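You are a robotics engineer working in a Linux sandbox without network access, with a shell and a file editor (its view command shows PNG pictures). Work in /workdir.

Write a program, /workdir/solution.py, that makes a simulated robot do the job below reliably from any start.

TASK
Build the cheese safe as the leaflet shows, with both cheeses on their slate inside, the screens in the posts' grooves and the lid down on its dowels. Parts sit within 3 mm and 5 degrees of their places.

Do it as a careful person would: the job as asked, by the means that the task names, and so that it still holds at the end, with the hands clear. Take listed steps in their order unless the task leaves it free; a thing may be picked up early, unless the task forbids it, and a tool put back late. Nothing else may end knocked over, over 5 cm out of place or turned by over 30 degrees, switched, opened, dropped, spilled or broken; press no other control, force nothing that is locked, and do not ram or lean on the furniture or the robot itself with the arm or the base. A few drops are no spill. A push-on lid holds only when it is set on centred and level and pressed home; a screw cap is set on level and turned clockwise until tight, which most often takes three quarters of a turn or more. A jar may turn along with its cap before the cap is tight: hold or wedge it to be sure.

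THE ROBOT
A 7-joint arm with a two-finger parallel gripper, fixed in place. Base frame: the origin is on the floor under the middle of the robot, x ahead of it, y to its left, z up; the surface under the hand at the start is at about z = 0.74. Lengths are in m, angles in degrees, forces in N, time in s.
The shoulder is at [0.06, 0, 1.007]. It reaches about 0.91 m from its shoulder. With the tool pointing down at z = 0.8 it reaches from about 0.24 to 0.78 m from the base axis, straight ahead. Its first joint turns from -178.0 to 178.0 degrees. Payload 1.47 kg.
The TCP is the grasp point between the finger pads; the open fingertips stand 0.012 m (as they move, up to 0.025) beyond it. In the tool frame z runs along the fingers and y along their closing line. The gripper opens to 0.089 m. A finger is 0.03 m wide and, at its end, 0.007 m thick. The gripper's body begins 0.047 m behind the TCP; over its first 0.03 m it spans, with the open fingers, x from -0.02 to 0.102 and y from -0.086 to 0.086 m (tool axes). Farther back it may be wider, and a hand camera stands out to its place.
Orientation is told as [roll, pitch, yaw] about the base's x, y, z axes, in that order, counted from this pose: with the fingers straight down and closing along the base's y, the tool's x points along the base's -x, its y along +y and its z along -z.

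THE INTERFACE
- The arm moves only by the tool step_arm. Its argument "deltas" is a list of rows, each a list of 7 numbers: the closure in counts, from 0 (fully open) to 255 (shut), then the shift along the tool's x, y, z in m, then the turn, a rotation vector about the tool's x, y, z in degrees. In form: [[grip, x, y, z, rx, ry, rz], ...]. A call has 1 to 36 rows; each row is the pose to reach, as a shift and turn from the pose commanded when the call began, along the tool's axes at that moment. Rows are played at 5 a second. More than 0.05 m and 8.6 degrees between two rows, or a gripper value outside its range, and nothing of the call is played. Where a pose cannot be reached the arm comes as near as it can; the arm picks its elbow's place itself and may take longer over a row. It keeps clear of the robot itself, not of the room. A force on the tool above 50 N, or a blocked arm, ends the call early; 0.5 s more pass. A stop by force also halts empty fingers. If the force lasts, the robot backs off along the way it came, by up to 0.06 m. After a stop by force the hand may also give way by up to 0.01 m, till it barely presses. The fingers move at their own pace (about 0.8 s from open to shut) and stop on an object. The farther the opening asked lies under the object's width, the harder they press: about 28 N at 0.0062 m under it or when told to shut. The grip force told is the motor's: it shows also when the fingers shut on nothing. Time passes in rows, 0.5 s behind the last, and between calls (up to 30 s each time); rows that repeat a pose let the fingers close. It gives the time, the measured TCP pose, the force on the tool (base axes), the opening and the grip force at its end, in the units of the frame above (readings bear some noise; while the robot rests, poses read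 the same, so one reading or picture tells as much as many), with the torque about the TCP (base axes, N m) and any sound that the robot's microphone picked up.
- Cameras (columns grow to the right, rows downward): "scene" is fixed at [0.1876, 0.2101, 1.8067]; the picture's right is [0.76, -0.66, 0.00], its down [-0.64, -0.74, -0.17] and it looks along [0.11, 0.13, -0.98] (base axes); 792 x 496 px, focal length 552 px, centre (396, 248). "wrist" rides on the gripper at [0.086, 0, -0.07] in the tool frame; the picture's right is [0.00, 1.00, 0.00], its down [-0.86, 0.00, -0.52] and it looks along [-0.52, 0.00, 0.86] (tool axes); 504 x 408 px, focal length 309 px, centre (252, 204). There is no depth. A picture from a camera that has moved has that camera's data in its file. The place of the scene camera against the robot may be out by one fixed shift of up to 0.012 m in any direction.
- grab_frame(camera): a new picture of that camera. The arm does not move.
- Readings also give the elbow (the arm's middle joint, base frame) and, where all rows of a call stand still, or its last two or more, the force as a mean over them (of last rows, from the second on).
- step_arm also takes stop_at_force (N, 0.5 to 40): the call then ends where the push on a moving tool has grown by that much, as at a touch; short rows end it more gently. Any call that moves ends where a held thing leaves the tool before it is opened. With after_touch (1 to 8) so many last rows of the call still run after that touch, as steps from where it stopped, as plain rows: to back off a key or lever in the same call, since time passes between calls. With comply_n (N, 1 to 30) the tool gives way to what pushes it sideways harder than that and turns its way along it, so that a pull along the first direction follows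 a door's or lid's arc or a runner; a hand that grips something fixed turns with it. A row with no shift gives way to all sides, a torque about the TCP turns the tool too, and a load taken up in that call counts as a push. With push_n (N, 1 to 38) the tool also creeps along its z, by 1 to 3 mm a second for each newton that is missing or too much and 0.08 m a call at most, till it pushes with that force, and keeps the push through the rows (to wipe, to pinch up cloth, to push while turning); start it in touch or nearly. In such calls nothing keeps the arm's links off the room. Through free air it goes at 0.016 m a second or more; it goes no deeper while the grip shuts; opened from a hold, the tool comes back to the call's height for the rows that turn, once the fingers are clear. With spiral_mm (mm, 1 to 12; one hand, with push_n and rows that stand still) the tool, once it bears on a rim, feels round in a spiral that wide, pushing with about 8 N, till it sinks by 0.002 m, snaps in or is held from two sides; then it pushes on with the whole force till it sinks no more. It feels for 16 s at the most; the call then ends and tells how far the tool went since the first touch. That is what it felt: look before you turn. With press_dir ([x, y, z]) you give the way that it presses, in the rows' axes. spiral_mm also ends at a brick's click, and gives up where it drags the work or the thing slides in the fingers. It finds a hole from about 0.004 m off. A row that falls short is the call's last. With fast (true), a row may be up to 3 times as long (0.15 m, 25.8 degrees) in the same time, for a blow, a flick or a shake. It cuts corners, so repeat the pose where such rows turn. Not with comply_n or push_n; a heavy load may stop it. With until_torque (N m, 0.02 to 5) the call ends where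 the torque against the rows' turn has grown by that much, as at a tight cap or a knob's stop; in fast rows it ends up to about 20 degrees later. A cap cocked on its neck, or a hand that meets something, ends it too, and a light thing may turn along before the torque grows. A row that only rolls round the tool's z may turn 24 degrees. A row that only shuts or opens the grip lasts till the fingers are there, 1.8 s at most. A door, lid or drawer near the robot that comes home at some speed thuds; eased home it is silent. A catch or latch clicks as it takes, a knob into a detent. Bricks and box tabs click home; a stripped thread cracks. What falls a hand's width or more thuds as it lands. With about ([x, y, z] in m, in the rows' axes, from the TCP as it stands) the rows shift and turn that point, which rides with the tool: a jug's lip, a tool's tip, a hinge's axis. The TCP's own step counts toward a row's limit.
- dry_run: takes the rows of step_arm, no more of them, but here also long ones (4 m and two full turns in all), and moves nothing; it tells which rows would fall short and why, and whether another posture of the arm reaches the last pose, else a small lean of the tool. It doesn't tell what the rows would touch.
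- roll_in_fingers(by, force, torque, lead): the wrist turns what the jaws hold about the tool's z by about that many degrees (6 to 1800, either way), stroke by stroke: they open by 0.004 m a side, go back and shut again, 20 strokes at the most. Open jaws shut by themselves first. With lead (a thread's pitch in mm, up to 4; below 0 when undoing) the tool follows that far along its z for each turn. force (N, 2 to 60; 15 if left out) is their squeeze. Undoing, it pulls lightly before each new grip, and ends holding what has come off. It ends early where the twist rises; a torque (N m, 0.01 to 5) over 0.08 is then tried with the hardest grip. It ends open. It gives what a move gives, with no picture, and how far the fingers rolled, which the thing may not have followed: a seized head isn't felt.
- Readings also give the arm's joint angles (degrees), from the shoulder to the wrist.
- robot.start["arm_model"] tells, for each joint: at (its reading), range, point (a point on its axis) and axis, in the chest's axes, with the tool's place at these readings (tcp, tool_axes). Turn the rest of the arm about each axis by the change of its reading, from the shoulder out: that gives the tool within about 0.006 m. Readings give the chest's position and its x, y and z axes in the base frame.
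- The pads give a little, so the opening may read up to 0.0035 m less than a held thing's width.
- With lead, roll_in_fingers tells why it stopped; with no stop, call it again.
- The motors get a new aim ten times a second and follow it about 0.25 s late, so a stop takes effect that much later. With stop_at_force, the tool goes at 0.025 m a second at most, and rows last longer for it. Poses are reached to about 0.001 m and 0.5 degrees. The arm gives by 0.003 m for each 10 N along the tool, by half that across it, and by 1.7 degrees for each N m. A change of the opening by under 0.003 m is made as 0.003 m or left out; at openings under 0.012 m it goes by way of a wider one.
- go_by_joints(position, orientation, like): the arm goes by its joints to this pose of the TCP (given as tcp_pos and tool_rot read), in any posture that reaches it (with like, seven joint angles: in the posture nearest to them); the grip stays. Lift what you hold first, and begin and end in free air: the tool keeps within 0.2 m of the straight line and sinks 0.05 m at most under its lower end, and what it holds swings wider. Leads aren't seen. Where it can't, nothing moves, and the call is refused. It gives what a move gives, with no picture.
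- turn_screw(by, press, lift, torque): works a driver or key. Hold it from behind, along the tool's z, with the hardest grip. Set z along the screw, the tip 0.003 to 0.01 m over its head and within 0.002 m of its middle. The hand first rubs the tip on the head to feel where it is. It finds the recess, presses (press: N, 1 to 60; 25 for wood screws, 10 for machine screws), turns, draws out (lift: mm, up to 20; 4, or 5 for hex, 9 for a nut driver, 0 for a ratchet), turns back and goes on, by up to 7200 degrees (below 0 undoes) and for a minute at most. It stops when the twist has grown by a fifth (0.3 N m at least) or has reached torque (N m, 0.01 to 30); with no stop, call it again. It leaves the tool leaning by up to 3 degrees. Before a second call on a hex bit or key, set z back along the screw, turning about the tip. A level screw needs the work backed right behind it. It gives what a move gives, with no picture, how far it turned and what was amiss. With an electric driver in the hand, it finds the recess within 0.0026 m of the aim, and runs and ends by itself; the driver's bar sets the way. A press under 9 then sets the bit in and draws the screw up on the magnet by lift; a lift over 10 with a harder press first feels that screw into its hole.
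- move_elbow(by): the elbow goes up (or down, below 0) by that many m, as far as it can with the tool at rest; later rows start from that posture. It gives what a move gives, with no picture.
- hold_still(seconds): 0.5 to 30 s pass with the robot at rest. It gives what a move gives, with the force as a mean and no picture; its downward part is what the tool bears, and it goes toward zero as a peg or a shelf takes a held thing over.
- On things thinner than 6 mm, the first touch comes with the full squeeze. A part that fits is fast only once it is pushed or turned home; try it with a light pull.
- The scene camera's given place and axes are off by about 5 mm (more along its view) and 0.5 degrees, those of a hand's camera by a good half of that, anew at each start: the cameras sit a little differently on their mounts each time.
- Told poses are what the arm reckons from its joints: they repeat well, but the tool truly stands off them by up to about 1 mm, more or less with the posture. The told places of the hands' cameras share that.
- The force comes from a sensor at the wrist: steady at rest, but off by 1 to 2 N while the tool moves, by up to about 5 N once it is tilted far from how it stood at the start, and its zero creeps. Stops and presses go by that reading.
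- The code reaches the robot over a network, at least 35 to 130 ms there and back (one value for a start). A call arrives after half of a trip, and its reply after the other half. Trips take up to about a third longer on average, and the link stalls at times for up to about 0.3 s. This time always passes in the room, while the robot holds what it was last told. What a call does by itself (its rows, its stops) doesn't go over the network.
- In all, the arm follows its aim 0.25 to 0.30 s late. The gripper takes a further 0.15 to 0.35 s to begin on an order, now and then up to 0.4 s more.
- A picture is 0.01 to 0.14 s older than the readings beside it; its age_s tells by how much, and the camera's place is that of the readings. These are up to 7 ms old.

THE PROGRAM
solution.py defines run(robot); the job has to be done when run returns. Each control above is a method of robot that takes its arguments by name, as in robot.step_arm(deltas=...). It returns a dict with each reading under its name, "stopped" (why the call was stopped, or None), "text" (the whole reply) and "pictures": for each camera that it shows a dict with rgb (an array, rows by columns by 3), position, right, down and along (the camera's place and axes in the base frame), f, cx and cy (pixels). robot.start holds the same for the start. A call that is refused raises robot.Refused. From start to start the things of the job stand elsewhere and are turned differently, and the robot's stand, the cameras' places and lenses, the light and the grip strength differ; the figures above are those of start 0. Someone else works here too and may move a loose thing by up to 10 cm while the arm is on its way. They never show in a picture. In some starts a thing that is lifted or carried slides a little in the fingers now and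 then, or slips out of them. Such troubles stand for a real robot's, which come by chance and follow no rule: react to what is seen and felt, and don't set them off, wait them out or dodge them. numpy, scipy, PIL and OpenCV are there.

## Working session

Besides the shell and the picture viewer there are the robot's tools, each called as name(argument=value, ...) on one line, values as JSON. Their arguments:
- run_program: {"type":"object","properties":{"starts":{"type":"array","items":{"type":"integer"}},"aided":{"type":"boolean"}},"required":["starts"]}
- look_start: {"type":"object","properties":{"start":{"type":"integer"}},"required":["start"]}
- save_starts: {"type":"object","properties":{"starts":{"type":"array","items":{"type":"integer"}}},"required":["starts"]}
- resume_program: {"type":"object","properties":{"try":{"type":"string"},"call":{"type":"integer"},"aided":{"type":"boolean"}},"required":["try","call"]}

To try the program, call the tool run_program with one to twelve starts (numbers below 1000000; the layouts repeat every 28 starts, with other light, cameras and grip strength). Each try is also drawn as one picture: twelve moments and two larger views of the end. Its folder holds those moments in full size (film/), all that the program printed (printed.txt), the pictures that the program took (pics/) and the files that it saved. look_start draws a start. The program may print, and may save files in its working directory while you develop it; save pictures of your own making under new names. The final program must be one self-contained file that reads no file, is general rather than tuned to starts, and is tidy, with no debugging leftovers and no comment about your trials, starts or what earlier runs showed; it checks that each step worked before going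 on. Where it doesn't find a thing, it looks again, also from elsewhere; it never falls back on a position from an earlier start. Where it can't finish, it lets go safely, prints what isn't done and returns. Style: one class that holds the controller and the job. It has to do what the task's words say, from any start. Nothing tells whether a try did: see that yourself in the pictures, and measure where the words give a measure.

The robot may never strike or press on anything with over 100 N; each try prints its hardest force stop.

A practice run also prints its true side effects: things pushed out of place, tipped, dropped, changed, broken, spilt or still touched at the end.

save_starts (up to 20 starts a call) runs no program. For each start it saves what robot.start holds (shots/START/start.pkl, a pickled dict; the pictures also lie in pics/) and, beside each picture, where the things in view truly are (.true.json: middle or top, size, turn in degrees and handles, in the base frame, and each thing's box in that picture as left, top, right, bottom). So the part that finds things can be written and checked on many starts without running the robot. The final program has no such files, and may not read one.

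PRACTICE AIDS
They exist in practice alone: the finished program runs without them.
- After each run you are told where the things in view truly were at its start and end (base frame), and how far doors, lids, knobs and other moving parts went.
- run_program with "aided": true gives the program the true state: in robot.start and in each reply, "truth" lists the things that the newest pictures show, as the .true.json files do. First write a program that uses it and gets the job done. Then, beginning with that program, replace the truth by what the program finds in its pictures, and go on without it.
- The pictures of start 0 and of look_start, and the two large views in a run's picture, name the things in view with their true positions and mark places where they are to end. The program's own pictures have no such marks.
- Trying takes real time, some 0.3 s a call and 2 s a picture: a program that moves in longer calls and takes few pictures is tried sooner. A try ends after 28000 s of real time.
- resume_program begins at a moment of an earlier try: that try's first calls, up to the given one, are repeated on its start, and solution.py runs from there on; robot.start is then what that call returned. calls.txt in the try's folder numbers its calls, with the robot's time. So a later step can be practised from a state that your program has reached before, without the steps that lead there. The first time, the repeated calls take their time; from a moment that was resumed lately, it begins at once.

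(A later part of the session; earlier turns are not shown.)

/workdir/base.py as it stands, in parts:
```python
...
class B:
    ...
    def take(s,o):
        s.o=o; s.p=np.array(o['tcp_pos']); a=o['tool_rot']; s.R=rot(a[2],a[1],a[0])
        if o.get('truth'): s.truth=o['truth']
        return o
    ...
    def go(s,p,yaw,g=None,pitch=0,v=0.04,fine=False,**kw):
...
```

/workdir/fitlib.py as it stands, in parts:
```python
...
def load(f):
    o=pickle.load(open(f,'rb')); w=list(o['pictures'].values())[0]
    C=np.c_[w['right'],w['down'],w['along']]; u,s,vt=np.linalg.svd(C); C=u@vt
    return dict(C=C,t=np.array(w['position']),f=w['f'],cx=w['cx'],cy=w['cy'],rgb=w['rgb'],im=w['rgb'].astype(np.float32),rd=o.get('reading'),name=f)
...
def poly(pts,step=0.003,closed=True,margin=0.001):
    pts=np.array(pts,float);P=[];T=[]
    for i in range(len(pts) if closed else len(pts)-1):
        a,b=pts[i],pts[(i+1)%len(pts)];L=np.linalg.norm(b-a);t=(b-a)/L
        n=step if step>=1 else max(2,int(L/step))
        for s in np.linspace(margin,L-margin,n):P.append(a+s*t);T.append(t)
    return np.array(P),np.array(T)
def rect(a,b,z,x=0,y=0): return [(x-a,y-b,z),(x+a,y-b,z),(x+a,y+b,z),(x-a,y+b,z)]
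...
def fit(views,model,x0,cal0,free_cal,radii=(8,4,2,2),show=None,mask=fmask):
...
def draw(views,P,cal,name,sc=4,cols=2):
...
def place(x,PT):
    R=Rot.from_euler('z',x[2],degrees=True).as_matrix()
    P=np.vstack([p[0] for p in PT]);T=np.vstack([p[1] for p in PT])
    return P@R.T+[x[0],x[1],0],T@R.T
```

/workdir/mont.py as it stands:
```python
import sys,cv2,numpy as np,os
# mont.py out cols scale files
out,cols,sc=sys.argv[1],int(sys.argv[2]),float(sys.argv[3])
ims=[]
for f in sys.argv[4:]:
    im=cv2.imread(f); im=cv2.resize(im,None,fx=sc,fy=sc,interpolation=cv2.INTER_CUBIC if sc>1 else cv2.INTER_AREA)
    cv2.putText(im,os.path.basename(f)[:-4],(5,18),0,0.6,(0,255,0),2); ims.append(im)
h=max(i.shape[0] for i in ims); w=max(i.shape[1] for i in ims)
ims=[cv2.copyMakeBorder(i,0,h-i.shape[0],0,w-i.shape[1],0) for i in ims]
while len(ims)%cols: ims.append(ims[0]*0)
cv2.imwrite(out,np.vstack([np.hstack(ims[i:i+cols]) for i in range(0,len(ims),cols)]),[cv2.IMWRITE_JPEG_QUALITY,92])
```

```bash
cd /workdir; R=runs/007_start11; cut -c1-200 $R/printed.txt; python3 mont.py v/a.jpg 4 0.95 $R/p0[a-g].png $R/p1[cde].png $R/tenon.png $R/posts.png; for i in 1 2 3; do :; done
```

```text
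down p [0.1729, 0.3926, 0.8591] [0.2, 0.0, -50.0] F [-0.1, 0.3, 0.0] T [-0.03, -0.01, 0.01] open 0.0451 0.0 | None None []
grip p [0.1733, 0.3933, 0.8599] [0.2, 0.0, -50.0] F [-0.1, 0.2, 0.0] T [-0.05, 0.01, 0.0] open 0.0241 27.8 | None None ['mean force']
lift p [0.1729, 0.3928, 0.8801] [-0.4, 0.3, -50.0] F [0.0, 0.3, -0.5] T [-0.04, -0.01, 0.0] open 0.0241 27.6 | None None []
up p [0.172, 0.3932, 1.0202] [0.2, 0.0, -50.0] F [0.3, 0.2, -0.6] T [-0.04, 0.04, 0.01] open 0.0241 28.0 | None None []
over p [0.4519, 0.3765, 0.8784] [-0.1, -0.4, -32.2] F [-0.1, 0.1, -0.5] T [-0.01, -0.02, 0.0] open 0.0241 28.0 | None None []
in p [0.4521, 0.3753, 0.8602] [0.3, 0.1, -32.7] F [-0.1, -0.2, 0.6] T [-0.05, -0.05, 0.0] open 0.0241 28.1 | stopped in row 12: the force on the tool changed by as much as was asked; the commanded pos
press p [0.4523, 0.3758, 0.86] [0.2, 0.1, -32.7] F [-0.2, -0.6, 0.7] T [-0.08, -0.03, 0.0] open 0.0241 27.7 | stopped in row 6: the force on the tool changed by as much as was asked; the commanded pos
open p [0.4523, 0.3759, 0.86] [0.2, 0.1, -32.7] F [-0.2, 0.2, 0.1] T [-0.03, -0.03, 0.01] open 0.0451 0.0 | None None ['mean force']
down p [0.1349, 0.4367, 0.86] [-0.1, -0.4, -50.1] F [0.0, -0.1, 0.1] T [0.02, -0.01, 0.0] open 0.0451 0.1 | None None []
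grip p [0.1351, 0.4367, 0.8599] [-0.2, 0.1, -49.6] F [0.2, 0.3, -0.1] T [-0.02, -0.01, 0.0] open 0.0241 27.7 | None None ['mean force']
lift p [0.1343, 0.4365, 0.8798] [0.2, 0.3, -50.1] F [-0.2, 0.1, -0.6] T [-0.03, -0.02, 0.0] open 0.0241 28.3 | None None []
up p [0.135, 0.4374, 0.999] [0.3, -0.2, -50.1] F [0.2, 0.1, -0.1] T [-0.02, 0.01, 0.0] open 0.0 22.6 | stopped in row 4: the held thing left the tool; the commanded pose is now the measured one None [
over p [0.342, 0.447, 0.8776] [0.0, 0.2, -32.4] F [0.0, 0.2, 0.0] T [-0.02, 0.01, 0.01] open 0.0 23.0 | None None []
in p [0.3435, 0.4452, 0.8555] [0.0, 0.2, -32.4] F [-0.1, 0.0, 0.1] T [-0.01, -0.03, 0.0] open 0.0 22.4 | None None []
press p [0.3431, 0.4451, 0.8432] [0.0, 0.2, -32.4] F [-0.2, 0.1, 0.0] T [-0.01, -0.04, 0.01] open 0.0 22.9 | None None []
open p [0.3431, 0.4452, 0.8431] [0.0, 0.2, -32.8] F [-0.1, 0.0, -0.1] T [0.0, -0.02, 0.01] open 0.0455 0.1 | None None ['mean force']
down p [0.0975, 0.4817, 0.8597] [0.2, 0.0, -49.8] F [0.0, -0.1, 0.0] T [0.02, 0.0, 0.01] open 0.0455 0.0 | None None []
grip p [0.0985, 0.4824, 0.8601] [-0.2, -0.2, -50.3] F [-0.1, 0.2, -0.1] T [-0.02, -0.04, 0.0] open 0.0241 27.5 | None None ['mean force']
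lift p [0.0976, 0.4822, 0.8802] [0.1, 0.5, -49.7] F [-0.2, 0.2, -0.6] T [-0.02, -0.03, 0.01] open 0.0241 28.0 | None None []
up p [0.0981, 0.4817, 1.0193] [-0.2, -0.1, -49.8] F [0.3, 0.0, -0.9] T [-0.02, 0.03, 0.01] open 0.0241 27.9 | None None []
over p [0.3601, 0.2325, 0.8788] [0.1, 0.3, -32.7] F [-0.2, 0.1, -0.5] T [-0.02, -0.04, 0.0] open 0.0241 28.1 | None None []
in p [0.3607, 0.2323, 0.8601] [0.1, 0.3, -32.7] F [-0.2, 0.0, 0.6] T [-0.03, -0.02, 0.0] open 0.0241 28.5 | stopped in row 12: the force on the tool changed by as much as was asked; the commanded pose
press p [0.3607, 0.2324, 0.8601] [0.0, 0.3, -32.7] F [-0.2, -0.2, 0.5] T [-0.01, 0.05, 0.0] open 0.0241 28.4 | stopped in row 6: the force on the tool changed by as much as was asked; the commanded po
open p [0.3593, 0.232, 0.8602] [0.1, -0.2, -32.7] F [-0.1, 0.1, -0.1] T [-0.02, 0.0, 0.01] open 0.0451 0.1 | None None ['mean force']
down p [0.0606, 0.5255, 0.8594] [-0.3, 0.1, -49.8] F [-0.2, 0.2, -0.1] T [-0.03, -0.02, 0.01] open 0.0451 0.1 | None None []
grip p [0.0611, 0.5265, 0.8605] [-0.3, 0.1, -49.8] F [-0.4, 0.0, -0.2] T [-0.01, -0.04, 0.0] open 0.0241 28.3 | None None ['mean force']
lift p [0.0606, 0.5257, 0.8798] [0.4, 0.0, -50.2] F [-0.7, -0.1, -0.6] T [0.03, -0.09, 0.0] open 0.0241 28.1 | None None []
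up p [0.0616, 0.526, 1.0201] [-0.1, 0.0, -50.1] F [-0.3, 0.1, -0.4] T [-0.01, -0.04, 0.0] open 0.0241 27.6 | None None []
over p [0.2503, 0.3024, 0.8783] [0.2, 0.3, -32.6] F [-0.2, 0.0, -0.6] T [0.0, -0.02, 0.02] open 0.0241 28.1 | None None []
in p [0.2504, 0.3025, 0.8605] [0.0, -0.2, -32.6] F [-0.4, -0.5, 0.3] T [0.01, -0.04, 0.02] open 0.0241 27.6 | stopped in row 11: the force on the tool changed by as much as was asked; the commanded po
press p [0.2511, 0.3034, 0.8605] [-0.2, -0.1, -32.5] F [-0.2, 0.1, -0.5] T [0.02, -0.04, 0.01] open 0.0241 27.5 | stopped in row 5: the force on the tool changed by as much as was asked; the commanded
open p [0.2507, 0.3029, 0.8606] [-0.2, -0.1, -32.5] F [-0.3, 0.1, -0.3] T [-0.02, -0.04, 0.0] open 0.0451 0.0 | None None ['mean force']
```

View /workdir/v/a.jpg

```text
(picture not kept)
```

```bash
cd /workdir; grep -a "dict_keys" runs/005_start11/printed.txt | tail -1 | cut -c1-200; sed -n 55,80p runs/007_start11/calls.txt | tr '\n' ';'; python3 - <<'E'
import cv2,numpy as np
R='runs/007_start11/'
def crop(f,box,s):
    im=cv2.imread(R+f+'.png')[box[1]:box[3],box[0]:box[2]]
    return cv2.resize(im,None,fx=s,fy=s,interpolation=cv2.INTER_CUBIC)
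ims=[crop('tenon',(265,0,365,100),8),crop('p1d',(110,110,250,200),6),crop('p0d',(180,150,330,408),3.3),crop('p0e',(210,140,300,220),9)]
h=max(i.shape[0] for i in ims); w=max(i.shape[1] for i in ims)
ims=[cv2.copyMakeBorder(i,0,h-i.shape[0],0,w-i.shape[1],0) for i in ims]
cv2.imwrite('v/a.jpg',np.vstack([np.hstack(ims[:2]),np.hstack(ims[2:])]))
E
cat base.py > solution.py; cat >> solution.py <<'E'
def run(robot):
    b=B(robot)
    b.go(np.array([.35,.34,1.0]),-80)
    def show(t):
        o=b.o; print(t,o['tcp_pos'],o['tool_rot'],o['joint angles'],o['t'])
    show('start')
    for i in range(4):
        b.take(robot.step_arm(deltas=[[0,0,0,0,0,0,0]])); show('zero')
    for i in range(3):
        b.take(robot.hold_still(seconds=1)); show('hold')
    for i in range(6):
        b.take(robot.step_arm(deltas=[[0,0,0,0.002,0,0,0]])); show('z2')
    for i in range(6):
        b.take(robot.step_arm(deltas=[[0,0.0003,0,0,0,0,0]])); show('x.3')
    for i in range(6):
        b.take(robot.step_arm(deltas=[[0,0,0,0.04*(-1)**i,0,0,0]])); show('z40')
    for i in range(6):
        b.take(robot.step_arm(deltas=[[0,0,0,0.04*(-1)**i,0,0,0]]*4)); show('z40r')
    for i in range(6):
        b.take(robot.step_arm(deltas=[[0,0,0,0,0,0.1,0]])); show('ry')
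    o=robot.dry_run(deltas=[[0,0,0,0,0,45,0],[0,0.5,0.5,0,0,45,0]]); print(o)
    o=robot.dry_run(deltas=[[0,0,0,0,0,25,0]]); print(o)
    print(b.o['pictures'].keys(), len(b.o['truth']))
E
```

```text
chest axes: [[1.0, 0.0, 0.0], [0.0, 1.0, 0.0], [0.0, 0.0, 1.0]] dict_keys([])
55 79.5 s grab_frame;56 82.5 s step_arm;57 82.6 s grab_frame;58 84.4 s step_arm;59 85.6 s step_arm;60 85.6 s grab_frame;61 87.2 s step_arm;62 89.6 s step_arm;63 90.7 s step_arm;64 91.5 s step_arm;65 92.2 s step_arm;66 92.3 s grab_frame;67 95.7 s step_arm;68 96.4 s step_arm;69 96.5 s grab_frame;70 97.8 s step_arm;71 97.9 s grab_frame;72 99.5 s step_arm;73 100.7 s step_arm;74 100.8 s grab_frame;75 102.5 s step_arm;76 103.9 s step_arm;77 104.7 s step_arm;78 105.4 s step_arm;79 105.5 s grab_frame;80 108.5 s step_arm;
```

View /workdir/v/a.jpg

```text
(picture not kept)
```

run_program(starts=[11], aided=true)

```text
start 11: the program ran to its end; ended at 37 s after 40 calls; force stops 0; side effects: none; picture: runs/008_start11/film.png
truly, at the start (base frame, m): cheese safe base middle [0.351, 0.339, 0.75], turned -123.0 degrees; grooved post middle [0.061, 0.526, 0.818], turned -50.0 degrees; grooved post middle [0.098, 0.482, 0.818], turned -50.0 degrees; grooved post middle [0.135, 0.437, 0.818], turned -50.0 degrees; grooved post middle [0.173, 0.393, 0.818], turned -50.0 degrees; short screen middle [0.179, 0.526, 0.805], turned -39.0 degrees; short screen middle [0.204, 0.557, 0.805], turned -39.0 degrees; long screen middle [0.229, 0.588, 0.805], turned -39.0 degrees; long screen middle [0.254, 0.619, 0.805], turned -39.0 degrees; cheese slate middle [0.452, 0.112, 0.775], turned -43.0 degrees; round cheese middle [0.567, 0.05, 0.755], turned 64.0 degrees; square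 cheese middle [0.729, 0.131, 0.753], turned 78.0 degrees; cheese safe lid middle [0.62, 0.274, 0.762], turned -36.0 degrees; cheese safe leaflet middle [0.63, 0.567, 0.873], turned -37.0 degrees; screen holder middle [0.216, 0.572, 0.754], turned -39.0 degrees; post holder middle [0.117, 0.459, 0.75], turned -50.0 degrees
truly, at the end (base frame, m): cheese safe base middle [0.351, 0.339, 0.75], turned -123.0 degrees; grooved post middle [0.061, 0.526, 0.818], turned -50.0 degrees; grooved post middle [0.098, 0.482, 0.818], turned -50.0 degrees; grooved post middle [0.135, 0.437, 0.818], turned -50.0 degrees; grooved post middle [0.173, 0.393, 0.818], turned -50.0 degrees; short screen middle [0.179, 0.526, 0.805], turned -39.0 degrees; short screen middle [0.204, 0.557, 0.805], turned -39.0 degrees; long screen middle [0.229, 0.588, 0.805], turned -39.0 degrees; long screen middle [0.254, 0.619, 0.805], turned -39.0 degrees; cheese slate middle [0.452, 0.112, 0.775], turned -43.0 degrees; round cheese middle [0.567, 0.05, 0.755], turned 64.0 degrees; square cheese middle [0.729, 0.131, 0.753], turned 78.0 degrees; cheese safe lid middle [0.62, 0.274, 0.762], turned -36.0 degrees; post holder middle [0.117, 0.459, 0.75], turned -50.0 degrees; screen holder middle [0.216, 0.572, 0.754], turned -39.0 degrees; cheese safe leaflet middle [0.63, 0.567, 0.873], turned -37.0 degrees
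': -37.0, 'tilt': 0, 'foot_top_z': [0.74, 1.005]}], 'pictures': {}}
{'stopped': None, 'text': 'every row is in reach', 'every row is in reach': '', 'truth': [{'name': 'cheese safe base', 'centre': [0.351, 0.339, 0.75], 'size': [0.216, 0.176, 0.02], 'yaw': -123.0, 'tilt': 0, 'foot_top_z': [0.74, 0.76]}, {'name': 'grooved post', 'centre': [0.061, 0.526, 0.818], 'size': [0.024, 0.024, 0.14], 'yaw': -50.0, 'tilt': 0, 'foot_top_z': [0.748, 0.887]}, {'name': 'grooved post', 'centre': [0.098, 0.482, 0.818], 'size': [0.024, 0.024, 0.14], 'yaw': -50.0, 'tilt': 0, 'foot_top_z': [0.748, 0.887]}, {'name': 'grooved post', 'centre': [0.135, 0.437, 0.818], 'size': [0.024, 0.024, 0.14], 'yaw': -50.0, 'tilt': 0, 'foot_top_z': [0.748, 0.887]}, {'name': 'grooved post', 'centre': [0.173, 0.393, 0.818], 'size': [0.024, 0.024, 0.14], 'yaw': -50.0, 'tilt': 0, 'foot_top_z': [0.748, 0.887]}, {'name': 'short screen', 'centre': [0.179, 0.526, 0.805], 'size': [0.116, 0.006, 0.114], 'yaw': -39.0, 'tilt': 0, 'foot_top_z': [0.748, 0.862]}, {'name': 'short screen', 'centre': [0.204, 0.557, 0.805], 'size': [0.116, 0.006, 0.114], 'yaw': -39.0, 'tilt': 0, 'foot_top_z': [0.748, 0.862]}, {'name': 'long screen', 'centre': [0.229, 0.588, 0.805], 'size': [0.156, 0.006, 0.114], 'yaw': -39.0, 'tilt': 0, 'foot_top_z': [0.748, 0.862]}, {'name': 'long screen', 'centre': [0.254, 0.619, 0.805], 'size': [0.156, 0.006, 0.114], 'yaw': -39.0, 'tilt': 0, 'foot_top_z': [0.748, 0.862]}, {'name': 'cheese slate', 'centre': [0.452, 0.112, 0.775], 'size': [0.136, 0.094, 0.071], 'yaw': -43.0, 'tilt': 0, 'foot_top_z': [0.74, 0.811]}, {'name': 'round cheese', 'centre': [0.567, 0.05, 0.755], 'size': [0.044, 0.044, 0.031], 'yaw': 64.0, 'tilt': 0, 'foot_top_z': [0.74, 0.771]}, {'name': 'square cheese', 'centre': [0.729, 0.131, 0.753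], 'size': [0.042, 0.042, 0.026], 'yaw': 78.0, 'tilt': 0, 'foot_top_z': [0.74, 0.766]}, {'name': 'cheese safe lid', 'centre': [0.62, 0.274, 0.762], 'size': [0.216, 0.176, 0.044], 'yaw': -36.0, 'tilt': 0, 'foot_top_z': [0.74, 0.784]}, {'name': 'post holder', 'centre': [0.117, 0.459, 0.75], 'size': [0.23, 0.064, 0.02], 'yaw': -50.0, 'tilt': 0, 'foot_top_z': [0.74, 0.76]}, {'name': 'screen holder', 'centre': [0.216, 0.572, 0.754], 'size': [0.164, 0.16, 0.028], 'yaw': -39.0, 'tilt': 0, 'foot_top_z': [0.74, 0.768]}, {'name': 'cheese safe leaflet', 'centre': [0.63, 0.567, 0.873], 'size': [0.42, 0.193, 0.265], 'yaw': -37.0, 'tilt': 0, 'foot_top_z': [0.74, 1.005]}], 'pictures': {}}
dict_keys([]) 16
```

```bash
cd /workdir; cut -c1-900 runs/008_start11/printed.txt
```

```text
start [0.3507, 0.3401, 0.9998] [0.2, -0.1, -80.1] [41.7, -5.5, 7.6, 117.6, 0.6, 67.8, -50.9] 2.8
zero [0.3502, 0.3402, 0.9998] [0.2, -0.1, -79.9] [41.8, -5.5, 7.6, 117.6, 0.6, 67.8, -51.0] 3.5
zero [0.3502, 0.3403, 0.9997] [0.2, -0.1, -79.9] [41.8, -5.5, 7.6, 117.6, 0.6, 67.8, -51.0] 4.3
zero [0.3502, 0.3403, 0.9997] [0.2, -0.1, -79.9] [41.8, -5.5, 7.6, 117.6, 0.6, 67.8, -51.0] 5.0
zero [0.3502, 0.3403, 0.9997] [0.2, -0.1, -79.9] [41.8, -5.5, 7.6, 117.6, 0.6, 67.8, -51.0] 5.8
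hold [0.3502, 0.3403, 0.9997] [0.2, -0.1, -79.9] [41.8, -5.5, 7.6, 117.6, 0.6, 67.8, -51.0] 7.3
hold [0.3502, 0.3403, 0.9997] [0.2, -0.1, -79.9] [41.8, -5.5, 7.6, 117.6, 0.6, 67.8, -51.0] 8.9
hold [0.3502, 0.3403, 0.9997] [0.2, -0.1, -79.9] [41.8, -5.5, 7.6, 117.6, 0.6, 67.8, -51.0] 10.4
z2 [0.3501, 0.3405, 0.9985] [0.2, -0.1, -79.9] [41.8, -5.5, 7.6, 117.8, 0.6, 67.6, -51.0] 11.2
z2 [0.3499, 0.34, 0.9963] [0.2, -0.1, -79.9] [41.7, -5.4, 7.6, 118.1, 0.6, 67.3, -51.0] 12.0
z2 [0.3497, 0.3401, 0.9941] [0.2, -0.1, -79.9] [41.7, -5.4, 7.6, 118.4, 0.6, 66.9, -51.0] 12.7
z2 [0.3499, 0.3402, 0.9921] [0.2, -0.1, -79.9] [41.7, -5.3, 7.6, 118.7, 0.6, 66.5, -51.0] 13.5
z2 [0.3499, 0.3401, 0.9901] [0.2, -0.1, -79.9] [41.7, -5.2, 7.6, 118.9, 0.6, 66.2, -51.0] 14.2
z2 [0.3497, 0.3402, 0.9878] [0.2, -0.1, -79.9] [41.7, -5.2, 7.7, 119.2, 0.6, 65.9, -51.0] 15.0
x.3 [0.3497, 0.3403, 0.988] [0.2, -0.1, -79.9] [41.7, -5.2, 7.7, 119.2, 0.6, 65.9, -51.0] 15.8
x.3 [0.3497, 0.3403, 0.988] [0.2, -0.1, -79.9] [41.7, -5.2, 7.7, 119.2, 0.6, 65.9, -51.0] 16.6
x.3 [0.3504, 0.3408, 0.9881] [0.2, -0.1, -79.9] [41.7, -5.0, 7.7, 119.0, 0.5, 65.9, -50.9] 17.3
x.3 [0.3495, 0.3414, 0.988] [0.2, -0.1, -79.9] [41.8, -5.0, 7.8, 119.0, 0.5, 65.9, -50.8] 18.1
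x.3 [0.3495, 0.3413, 0.988] [0.2, -0.1, -79.9] [41.8, -5.0, 7.8, 119.0, 0.5, 65.9, -50.8] 18.8
x.3 [0.3495, 0.3414, 0.988] [0.2, -0.1, -79.9] [41.8, -5.0, 7.8, 119.0, 0.5, 65.9, -50.8] 19.6
z40 [0.3501, 0.342, 0.9484] [0.2, -0.1, -79.9] [41.6, -2.9, 8.1, 123.4, 0.2, 59.4, -50.5] 20.4
z40 [0.3492, 0.3418, 0.9874] [0.2, 0.0, -79.9] [41.4, -5.0, 8.2, 119.1, 0.6, 65.8, -50.8] 21.1
z40 [0.3496, 0.3418, 0.9492] [0.2, -0.1, -79.9] [41.3, -3.0, 8.4, 123.4, 0.3, 59.5, -50.6] 21.9
z40 [0.3494, 0.3414, 0.9877] [0.2, 0.0, -79.9] [41.0, -5.1, 8.5, 119.1, 0.6, 65.8, -50.9] 22.6
z40 [0.3502, 0.3419, 0.9486] [0.2, -0.1, -79.9] [40.9, -2.9, 8.8, 123.4, 0.3, 59.5, -50.6] 23.4
z40 [0.3499, 0.3423, 0.9883] [0.2, 0.0, -79.9] [40.7, -5.0, 8.8, 118.9, 0.7, 65.8, -50.9] 24.2
z40r [0.3498, 0.3415, 0.9478] [0.2, -0.1, -79.9] [40.5, -3.0, 9.1, 123.5, 0.3, 59.3, -50.7] 25.5
z40r [0.3495, 0.3416, 0.9881] [0.2, -0.1, -79.9] [40.3, -5.0, 9.2, 119.0, 0.7, 65.9, -50.9] 26.9
z40r [0.3499, 0.342, 0.9482] [0.2, -0.1, -79.9] [40.2, -2.9, 9.5, 123.5, 0.3, 59.3, -50.6] 28.3
z40r [0.3496, 0.3422, 0.9882] [0.2, -0.1, -79.9] [40.0, -5.0, 9.5, 118.9, 0.7, 65.9, -50.9] 29.6
z40r [0.3496, 0.3414, 0.9478] [0.2, -0.1, -79.9] [39.8, -3.0, 9.8, 123.6, 0.4, 59.3, -50.7] 31.0
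z40r [0.35, 0.3422, 0.9885] [0.2, -0.1, -79.9] [39.6, -4.9, 9.8, 118.8, 0.7, 65.9, -51.0] 32.4
ry [0.35, 0.3421, 0.9884] [0.2, -0.1, -79.9] [39.6, -4.9, 9.8, 118.8, 0.7, 65.9, -51.0] 33.1
ry [0.3499, 0.3421, 0.9884] [0.2, -0.1, -79.9] [39.6, -4.9, 9.8, 118.8, 0.7, 65.9, -51.0] 33.9
ry [0.3502, 0.342, 0.9885] [-0.2, 0.2, -79.9] [39.6, -4.9, 9.7, 118.8, 1.2, 66.0, -51.4] 34.7
ry [0.3501, 0.3421, 0.9884] [-0.2, 0.2, -79.9] [39.6, -4.8, 9.7, 118.8, 1.2, 66.0, -51.4] 35.4
ry [0.3501, 0.3421, 0.9884] [-0.2, 0.2, -79.9] [39.6, -4.8, 9.7, 118.8, 1.2, 66.0, -51.4] 36.2
ry [0.35, 0.3419, 0.9884] [0.1, 0.6, -79.9] [39.5, -5.2, 9.6, 119.3, 1.4, 65.4, -51.5] 37.0
{'stopped': None, 'text': 'would fall short: row 2 (row 2: the arm is stretched; short by 0.343 m and 0.0 degrees; no clear posture reaches the last pose from here)', 'would fall short': 'row 2 (row 2: the arm is stretched; short by 0.343 m and 0.0 degrees; no clear posture reaches the last pose from here)', 'truth': [{'name': 'cheese safe base', 'centre': [0.351, 0.339, 0.75], 'size': [0.216, 0.176, 0.02], 'yaw': -123.0, 'tilt': 0, 'foot_top_z': [0.74, 0.76]}, {'name': 'grooved post', 'centre': [0.061, 0.526, 0.818], 'size': [0.024, 0.024, 0.14], 'yaw': -50.0, 'tilt': 0, 'foot_top_z': [0.748, 0.887]}, {'name': 'grooved post', 'centre': [0.098, 0.482, 0.818], 'size': [0.024, 0.024, 0.14], 'yaw': -50.0, 'tilt': 0, 'foot_top_z': [0.748, 0.887]}, {'name': 'grooved post', 'centre': [0.135, 0.437, 0.818], 'size': [0.024, 0.024, 0.14], 'yaw': -50.0, 'tilt': 0, 'foot_top_z': [0.748, 0.887]}, {'
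{'stopped': None, 'text': 'every row is in reach', 'every row is in reach': '', 'truth': [{'name': 'cheese safe base', 'centre': [0.351, 0.339, 0.75], 'size': [0.216, 0.176, 0.02], 'yaw': -123.0, 'tilt': 0, 'foot_top_z': [0.74, 0.76]}, {'name': 'grooved post', 'centre': [0.061, 0.526, 0.818], 'size': [0.024, 0.024, 0.14], 'yaw': -50.0, 'tilt': 0, 'foot_top_z': [0.748, 0.887]}, {'name': 'grooved post', 'centre': [0.098, 0.482, 0.818], 'size': [0.024, 0.024, 0.14], 'yaw': -50.0, 'tilt': 0, 'foot_top_z': [0.748, 0.887]}, {'name': 'grooved post', 'centre': [0.135, 0.437, 0.818], 'size': [0.024, 0.024, 0.14], 'yaw': -50.0, 'tilt': 0, 'foot_top_z': [0.748, 0.887]}, {'name': 'grooved post', 'centre': [0.173, 0.393, 0.818], 'size': [0.024, 0.024, 0.14], 'yaw': -50.0, 'tilt': 0, 'foot_top_z': [0.748, 0.887]}, {'name': 'short screen', 'centre': [0.179, 0.526, 0.805], 'size': [0.116, 0.006, 0.114],
dict_keys([]) 16
```

```bash
cd /workdir; R=runs/007_start11; python3 mont.py v/b.jpg 4 0.95 $R/lich?.png $R/slch?.png $R/chro?.png $R/chsq?.png
cat > m5.py <<'E'
from fitlib import *
cal=np.load('cal11.npy')
def circ(r,z,x=0,y=0,n=24):
    a=np.arange(n)*2*np.pi/n
    return np.c_[x+r*np.cos(a),y+r*np.sin(a),0*a+z],np.c_[-np.sin(a),np.cos(a),0*a]
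L=lambda p:[load(f) for f in sorted(glob.glob('runs/007_start11/%s?.pkl'%p))]
V=L('lich')+[load('runs/005_start11/cheese_safe_lid.pkl')]
def model(x):
    z=x[3];PT=[poly(rect(.108,.088,z),25),poly(rect(x[5],x[6],z),25)]
    PT+=[circ(x[4],z,i*.085,j*.065,16) for i in(-1,1) for j in(-1,1)]
    return place(x,PT)
x,_,_=fit(V,model,[.62,.274,-36,.7493,.006,.068,.048],cal,[],radii=(8,6,4,2,2));print('lid',x)
xl=x
def model2(y): return place(xl,[poly(rect(y[0],y[1],y[2]),25)])
y,_,_=fit(V,model2,[.035,.018,.762],cal,[],radii=(6,4,2,2));print('roof',y)
def model3(y): return place(xl,[circ(y[0],y[1])])
w,_,_=fit(V,model3,[.012,.783],cal,[],radii=(3,2,2));print('knob',w)
draw(V,np.vstack([model(x)[0],model2(y)[0],model3(w)[0]]),cal,'v/a.jpg')
V=L('slch')+[load('runs/005_start11/cheese_slate.pkl')]
x,_,_=fit(V,lambda x:place(x,[poly(rect(.068,.047,x[3]),25)]),[.452,.112,-43,.7453],cal,[],radii=(5,3,2,2));print('slate',x)
E
python3 m5.py
```

```text
med res 0.2421471890386463 1050
lid [  0.6203   0.2741 -36.1118   0.7486   0.0059   0.074    0.054 ]
med res 0.9738734659001143 141
roof [0.0342 0.0145 0.7643]
med res 0.2949109736191243 95
knob [0.0149 0.7793]
med res 0.2995813378067896 393
slate [  0.4519   0.1117 -43.4523   0.7442]
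```

View /workdir/v/a.jpg

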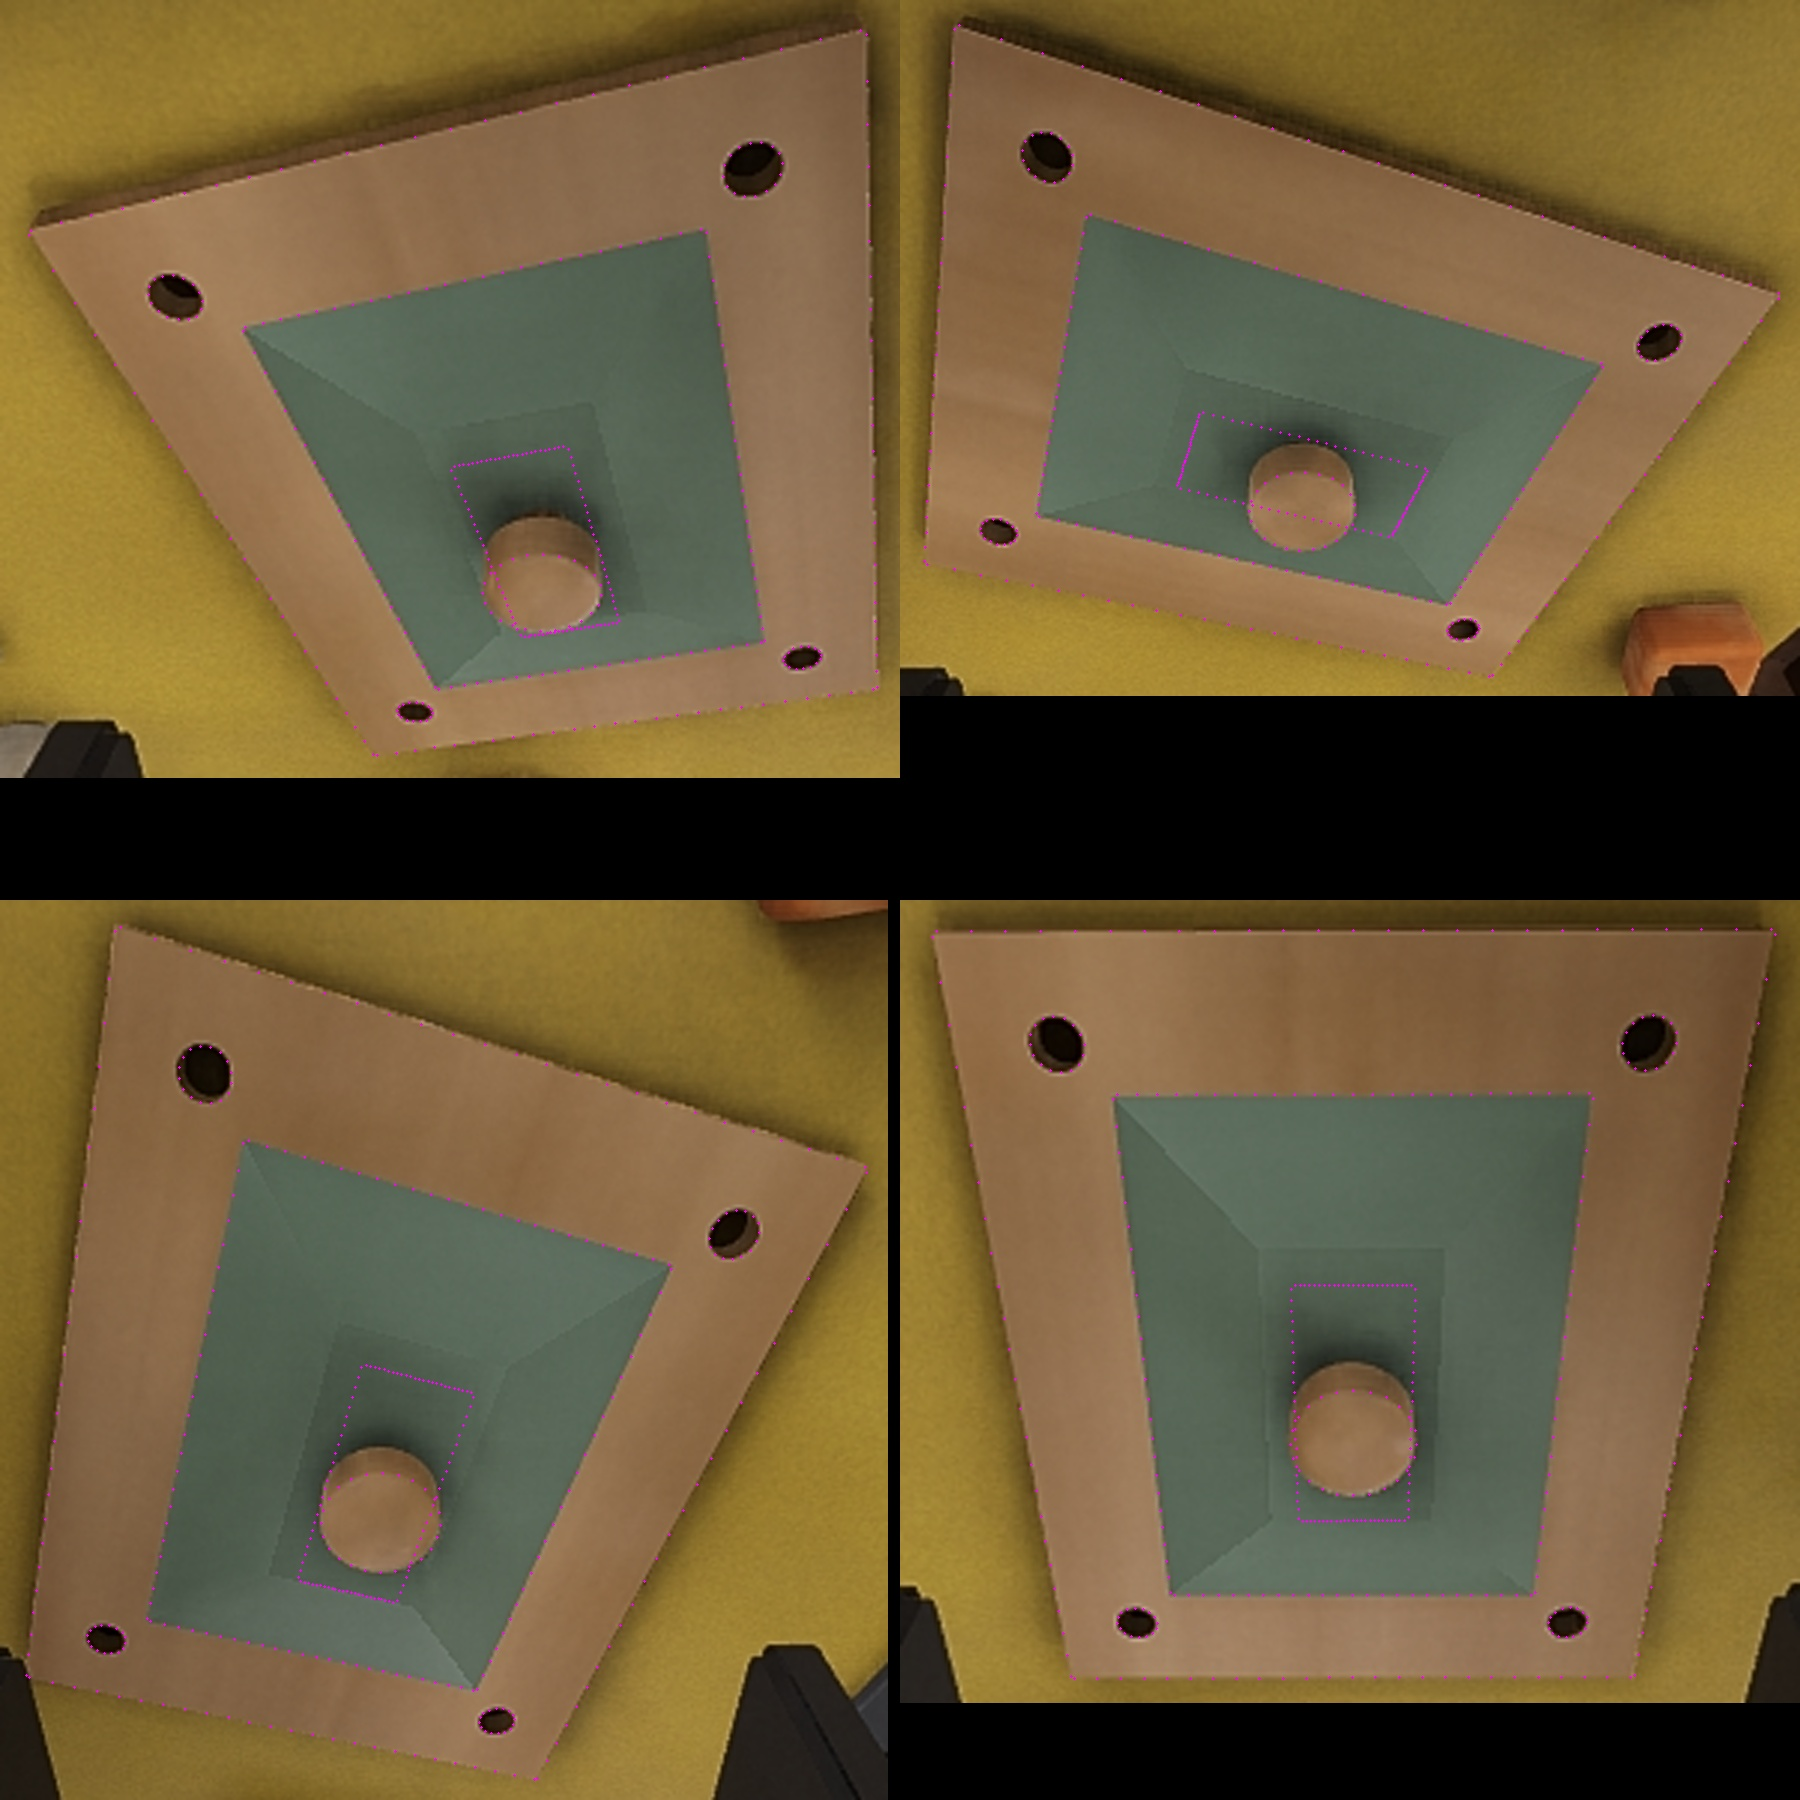

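View /workdir/v/b.jpg

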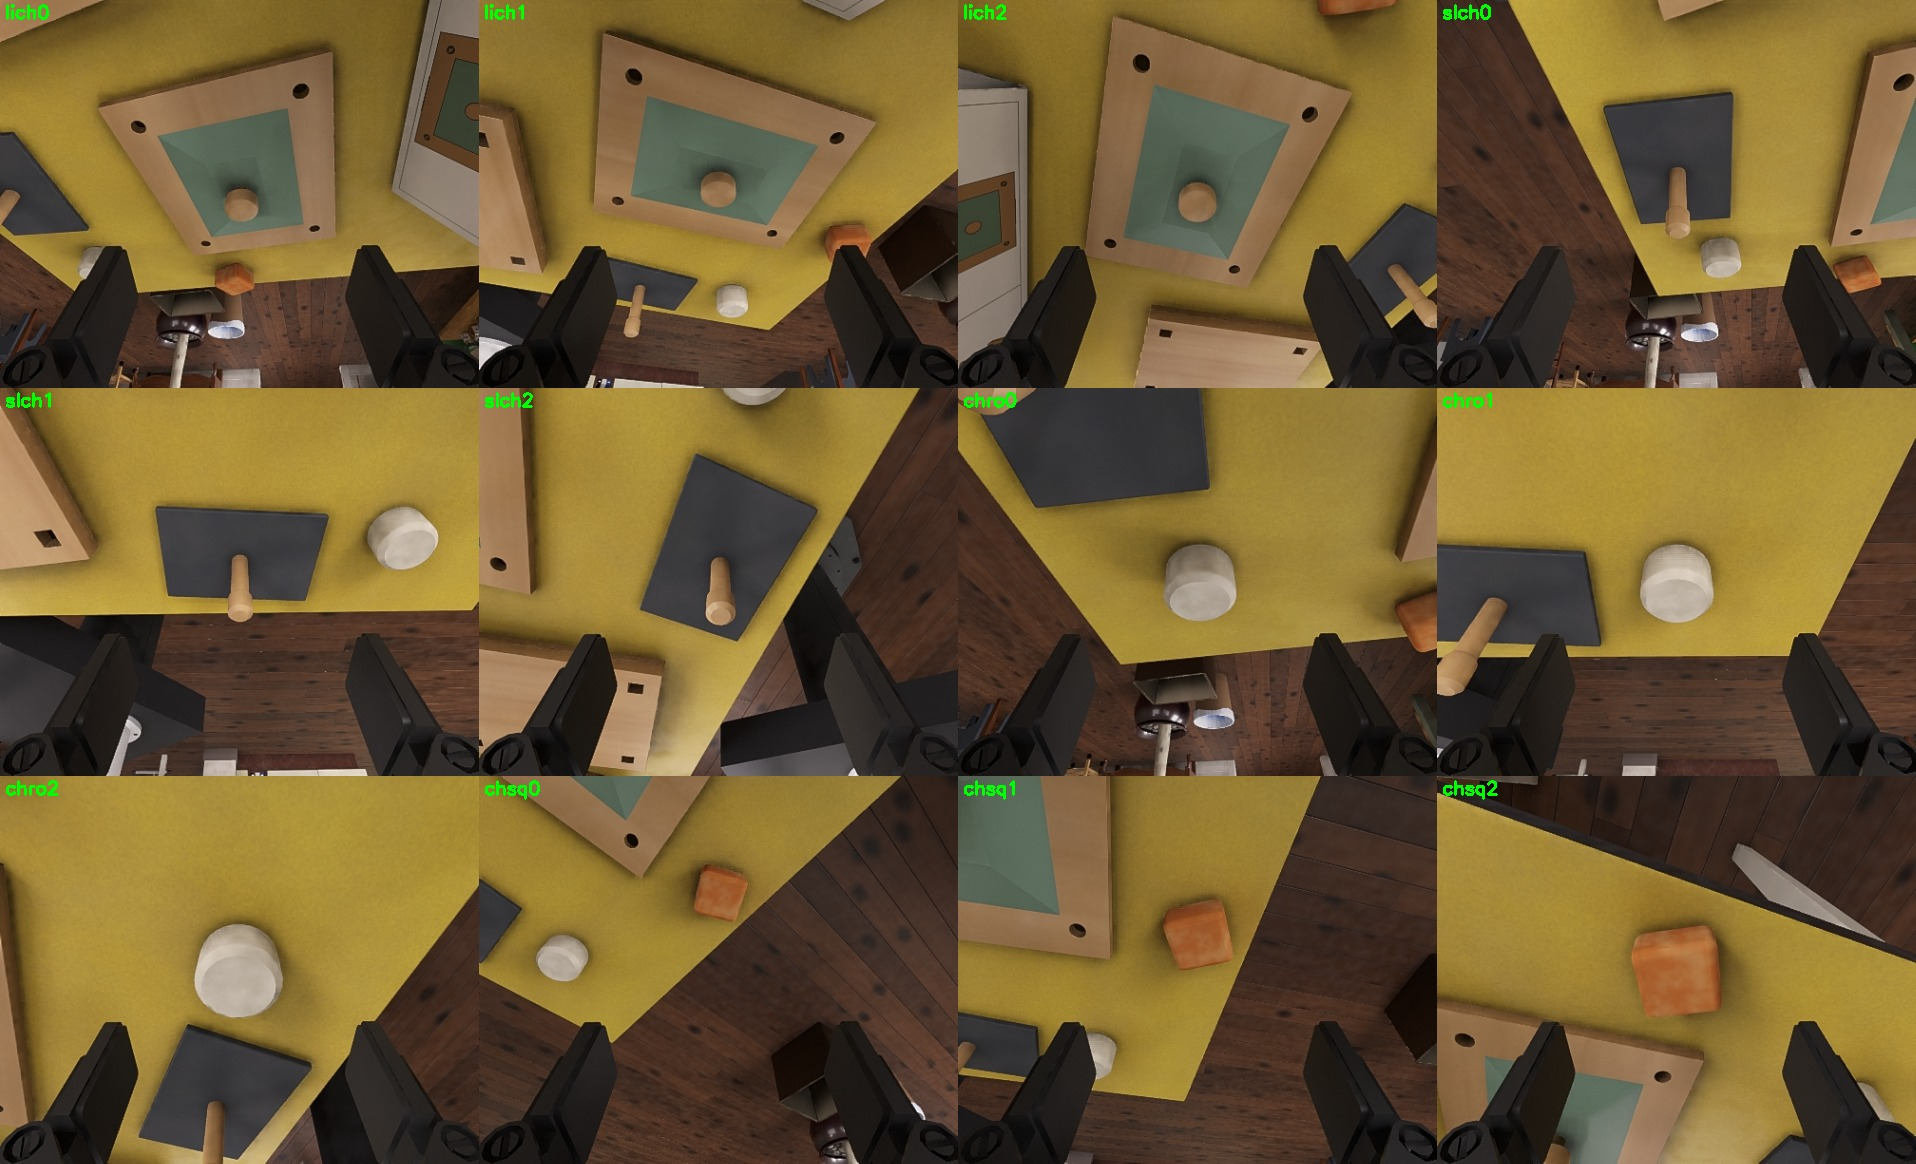

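```bash
cd /workdir; cat > m6.py <<'E'
import json,pickle,numpy as np
np.set_printoptions(precision=4,suppress=True,linewidth=150)
d=pickle.load(open('shots/0/start.pkl','rb'));m=d['arm_model']
P=np.array(m['point']);A=np.array(m['axis'])
print(np.linalg.norm(P[3]-P[1]),np.linalg.norm(P[5]-P[3]),np.array(m['tcp'])-P[5])
for s in range(28):
    t=json.load(open(f'shots/{s}/pics/000_scene.true.json'))['things']
    o='%2d'%s
    for x in t:
        c=np.array(x['centre'][:2])-[.06,0];r=np.linalg.norm(c);az=np.degrees(np.arctan2(c[1],c[0]))
        n=x['name']
        if n=='long screen': o+=' L%.3f/%+3d'%(r,(x['yaw']+90-az+90)%180-90)
        elif n=='short screen': o+=' s%.3f'%r
        elif n=='grooved post': o+=' p%.2f'%r
        elif 'holder' in n or 'leaflet' in n: pass
        else: o+=' %s %.3f'%(n.replace('cheese','').replace('safe','').strip()[:3],r)
    print(o)
# do layouts repeat exactly
for s in range(28,34):
    a=json.load(open(f'shots/{s}/pics/000_scene.true.json'))['things'];b=json.load(open(f'shots/{s-28}/pics/000_scene.true.json'))['things']
    print(s,[x['centre']==y['centre'] for x,y in zip(a[:13],b[:13])].count(True), a[0]['centre'],b[0]['centre'])
E
python3 m6.py
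```

```text
0.29766459312454346 0.3511969248156937 [ 0.043   0.0625 -0.2469]
 0 bas 0.521 p0.57 p0.53 p0.49 p0.45 s0.599 s0.630 L0.662/-35 L0.695/-33 sla 0.401 rou 0.435 squ 0.584 lid 0.594
 1 bas 0.543 p0.60 p0.56 p0.52 p0.48 s0.669 s0.703 L0.738/-29 L0.773/-27 sla 0.405 rou 0.572 squ 0.438 lid 0.577
 2 bas 0.513 p0.57 p0.52 p0.49 p0.45 s0.610 s0.650 L0.690/ -4 L0.730/ -4 sla 0.569 rou 0.507 squ 0.392 lid 0.793
 3 bas 0.532 p0.61 p0.56 p0.51 p0.47 s0.633 s0.667 L0.703/-27 L0.738/-26 sla 0.373 rou 0.328 squ 0.419 lid 0.566
 4 bas 0.529 p0.62 p0.59 p0.56 p0.53 s0.646 s0.677 L0.708/-37 L0.740/-36 sla 0.380 rou 0.347 squ 0.458 lid 0.590
 5 bas 0.610 p0.56 p0.53 p0.51 p0.50 s0.656 s0.696 L0.736/ -3 L0.776/ -2 sla 0.509 rou 0.434 squ 0.611 lid 0.703
 6 bas 0.508 p0.54 p0.51 p0.48 p0.45 s0.571 s0.606 L0.642/-25 L0.678/-24 sla 0.421 rou 0.504 squ 0.529 lid 0.652
 7 bas 0.571 p0.62 p0.57 p0.53 p0.49 s0.679 s0.707 L0.736/-42 L0.765/-40 sla 0.426 rou 0.364 squ 0.447 lid 0.631
 8 bas 0.453 p0.59 p0.54 p0.49 p0.44 s0.619 s0.642 L0.667/-50 L0.694/-47 sla 0.335 rou 0.427 squ 0.458 lid 0.570
 9 bas 0.486 p0.62 p0.59 p0.55 p0.52 s0.646 s0.682 L0.717/-25 L0.753/-24 sla 0.388 rou 0.391 squ 0.474 lid 0.571
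10 bas 0.456 p0.60 p0.56 p0.52 p0.49 s0.616 s0.655 L0.694/-14 L0.732/-13 sla 0.370 rou 0.305 squ 0.402 lid 0.588
11 bas 0.447 p0.53 p0.48 p0.44 p0.41 s0.539 s0.575 L0.612/-22 L0.649/-21 sla 0.408 rou 0.509 squ 0.682 lid 0.623
12 bas 0.516 p0.62 p0.58 p0.55 p0.52 s0.640 s0.669 L0.700/-39 L0.731/-37 sla 0.409 rou 0.437 squ 0.575 lid 0.561
13 bas 0.549 p0.57 p0.53 p0.49 p0.45 s0.596 s0.628 L0.662/-32 L0.696/-31 sla 0.377 rou 0.303 squ 0.531 lid 0.622
14 bas 0.581 p0.61 p0.57 p0.52 p0.48 s0.655 s0.684 L0.714/-40 L0.745/-38 sla 0.379 rou 0.495 squ 0.497 lid 0.629
15 bas 0.452 p0.54 p0.51 p0.49 p0.47 s0.591 s0.630 L0.669/-11 L0.709/-10 sla 0.485 rou 0.435 squ 0.554 lid 0.728
16 bas 0.443 p0.60 p0.54 p0.49 p0.43 s0.597 s0.629 L0.662/-34 L0.695/-32 sla 0.450 rou 0.377 squ 0.502 lid 0.699
17 bas 0.462 p0.65 p0.61 p0.58 p0.54 s0.639 s0.677 L0.715/-16 L0.753/-16 sla 0.486 rou 0.616 squ 0.566 lid 0.693
18 bas 0.480 p0.63 p0.57 p0.52 p0.46 s0.646 s0.678 L0.709/-35 L0.743/-33 sla 0.343 rou 0.334 squ 0.425 lid 0.627
19 bas 0.503 p0.49 p0.47 p0.45 p0.44 s0.541 s0.574 L0.609/-30 L0.644/-28 sla 0.428 rou 0.558 squ 0.506 lid 0.640
20 bas 0.576 p0.53 p0.48 p0.44 p0.40 s0.659 s0.693 L0.727/-30 L0.762/-29 sla 0.388 rou 0.486 squ 0.340 lid 0.544
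21 bas 0.531 p0.64 p0.60 p0.56 p0.54 s0.631 s0.671 L0.710/ -6 L0.750/ -5 sla 0.499 rou 0.534 squ 0.469 lid 0.736
22 bas 0.548 p0.54 p0.50 p0.46 p0.42 s0.600 s0.635 L0.672/-25 L0.707/-23 sla 0.430 rou 0.563 squ 0.680 lid 0.642
23 bas 0.525 p0.60 p0.57 p0.54 p0.52 s0.618 s0.657 L0.696/-13 L0.734/-12 sla 0.411 rou 0.544 squ 0.663 lid 0.582
24 bas 0.497 p0.58 p0.54 p0.49 p0.45 s0.670 s0.699 L0.729/-40 L0.761/-38 sla 0.412 rou 0.423 squ 0.420 lid 0.641
25 bas 0.574 p0.66 p0.62 p0.59 p0.57 s0.665 s0.704 L0.742/-15 L0.781/-14 sla 0.423 rou 0.591 squ 0.490 lid 0.644
26 bas 0.604 p0.57 p0.53 p0.48 p0.43 s0.625 s0.659 L0.693/-31 L0.727/-29 sla 0.387 rou 0.471 squ 0.393 lid 0.649
27 bas 0.467 p0.51 p0.47 p0.43 p0.39 s0.604 s0.643 L0.682/-10 L0.722/-10 sla 0.421 rou 0.326 squ 0.478 lid 0.643
28 13 [0.383, 0.409, 0.75] [0.383, 0.409, 0.75]
29 13 [0.317, 0.478, 0.75] [0.317, 0.478, 0.75]
30 12 [0.446, 0.338, 0.75] [0.446, 0.338, 0.75]
31 13 [0.363, 0.437, 0.75] [0.363, 0.437, 0.75]
32 13 [0.409, 0.398, 0.75] [0.409, 0.398, 0.75]
33 13 [0.486, 0.437, 0.75] [0.486, 0.437, 0.75]
```

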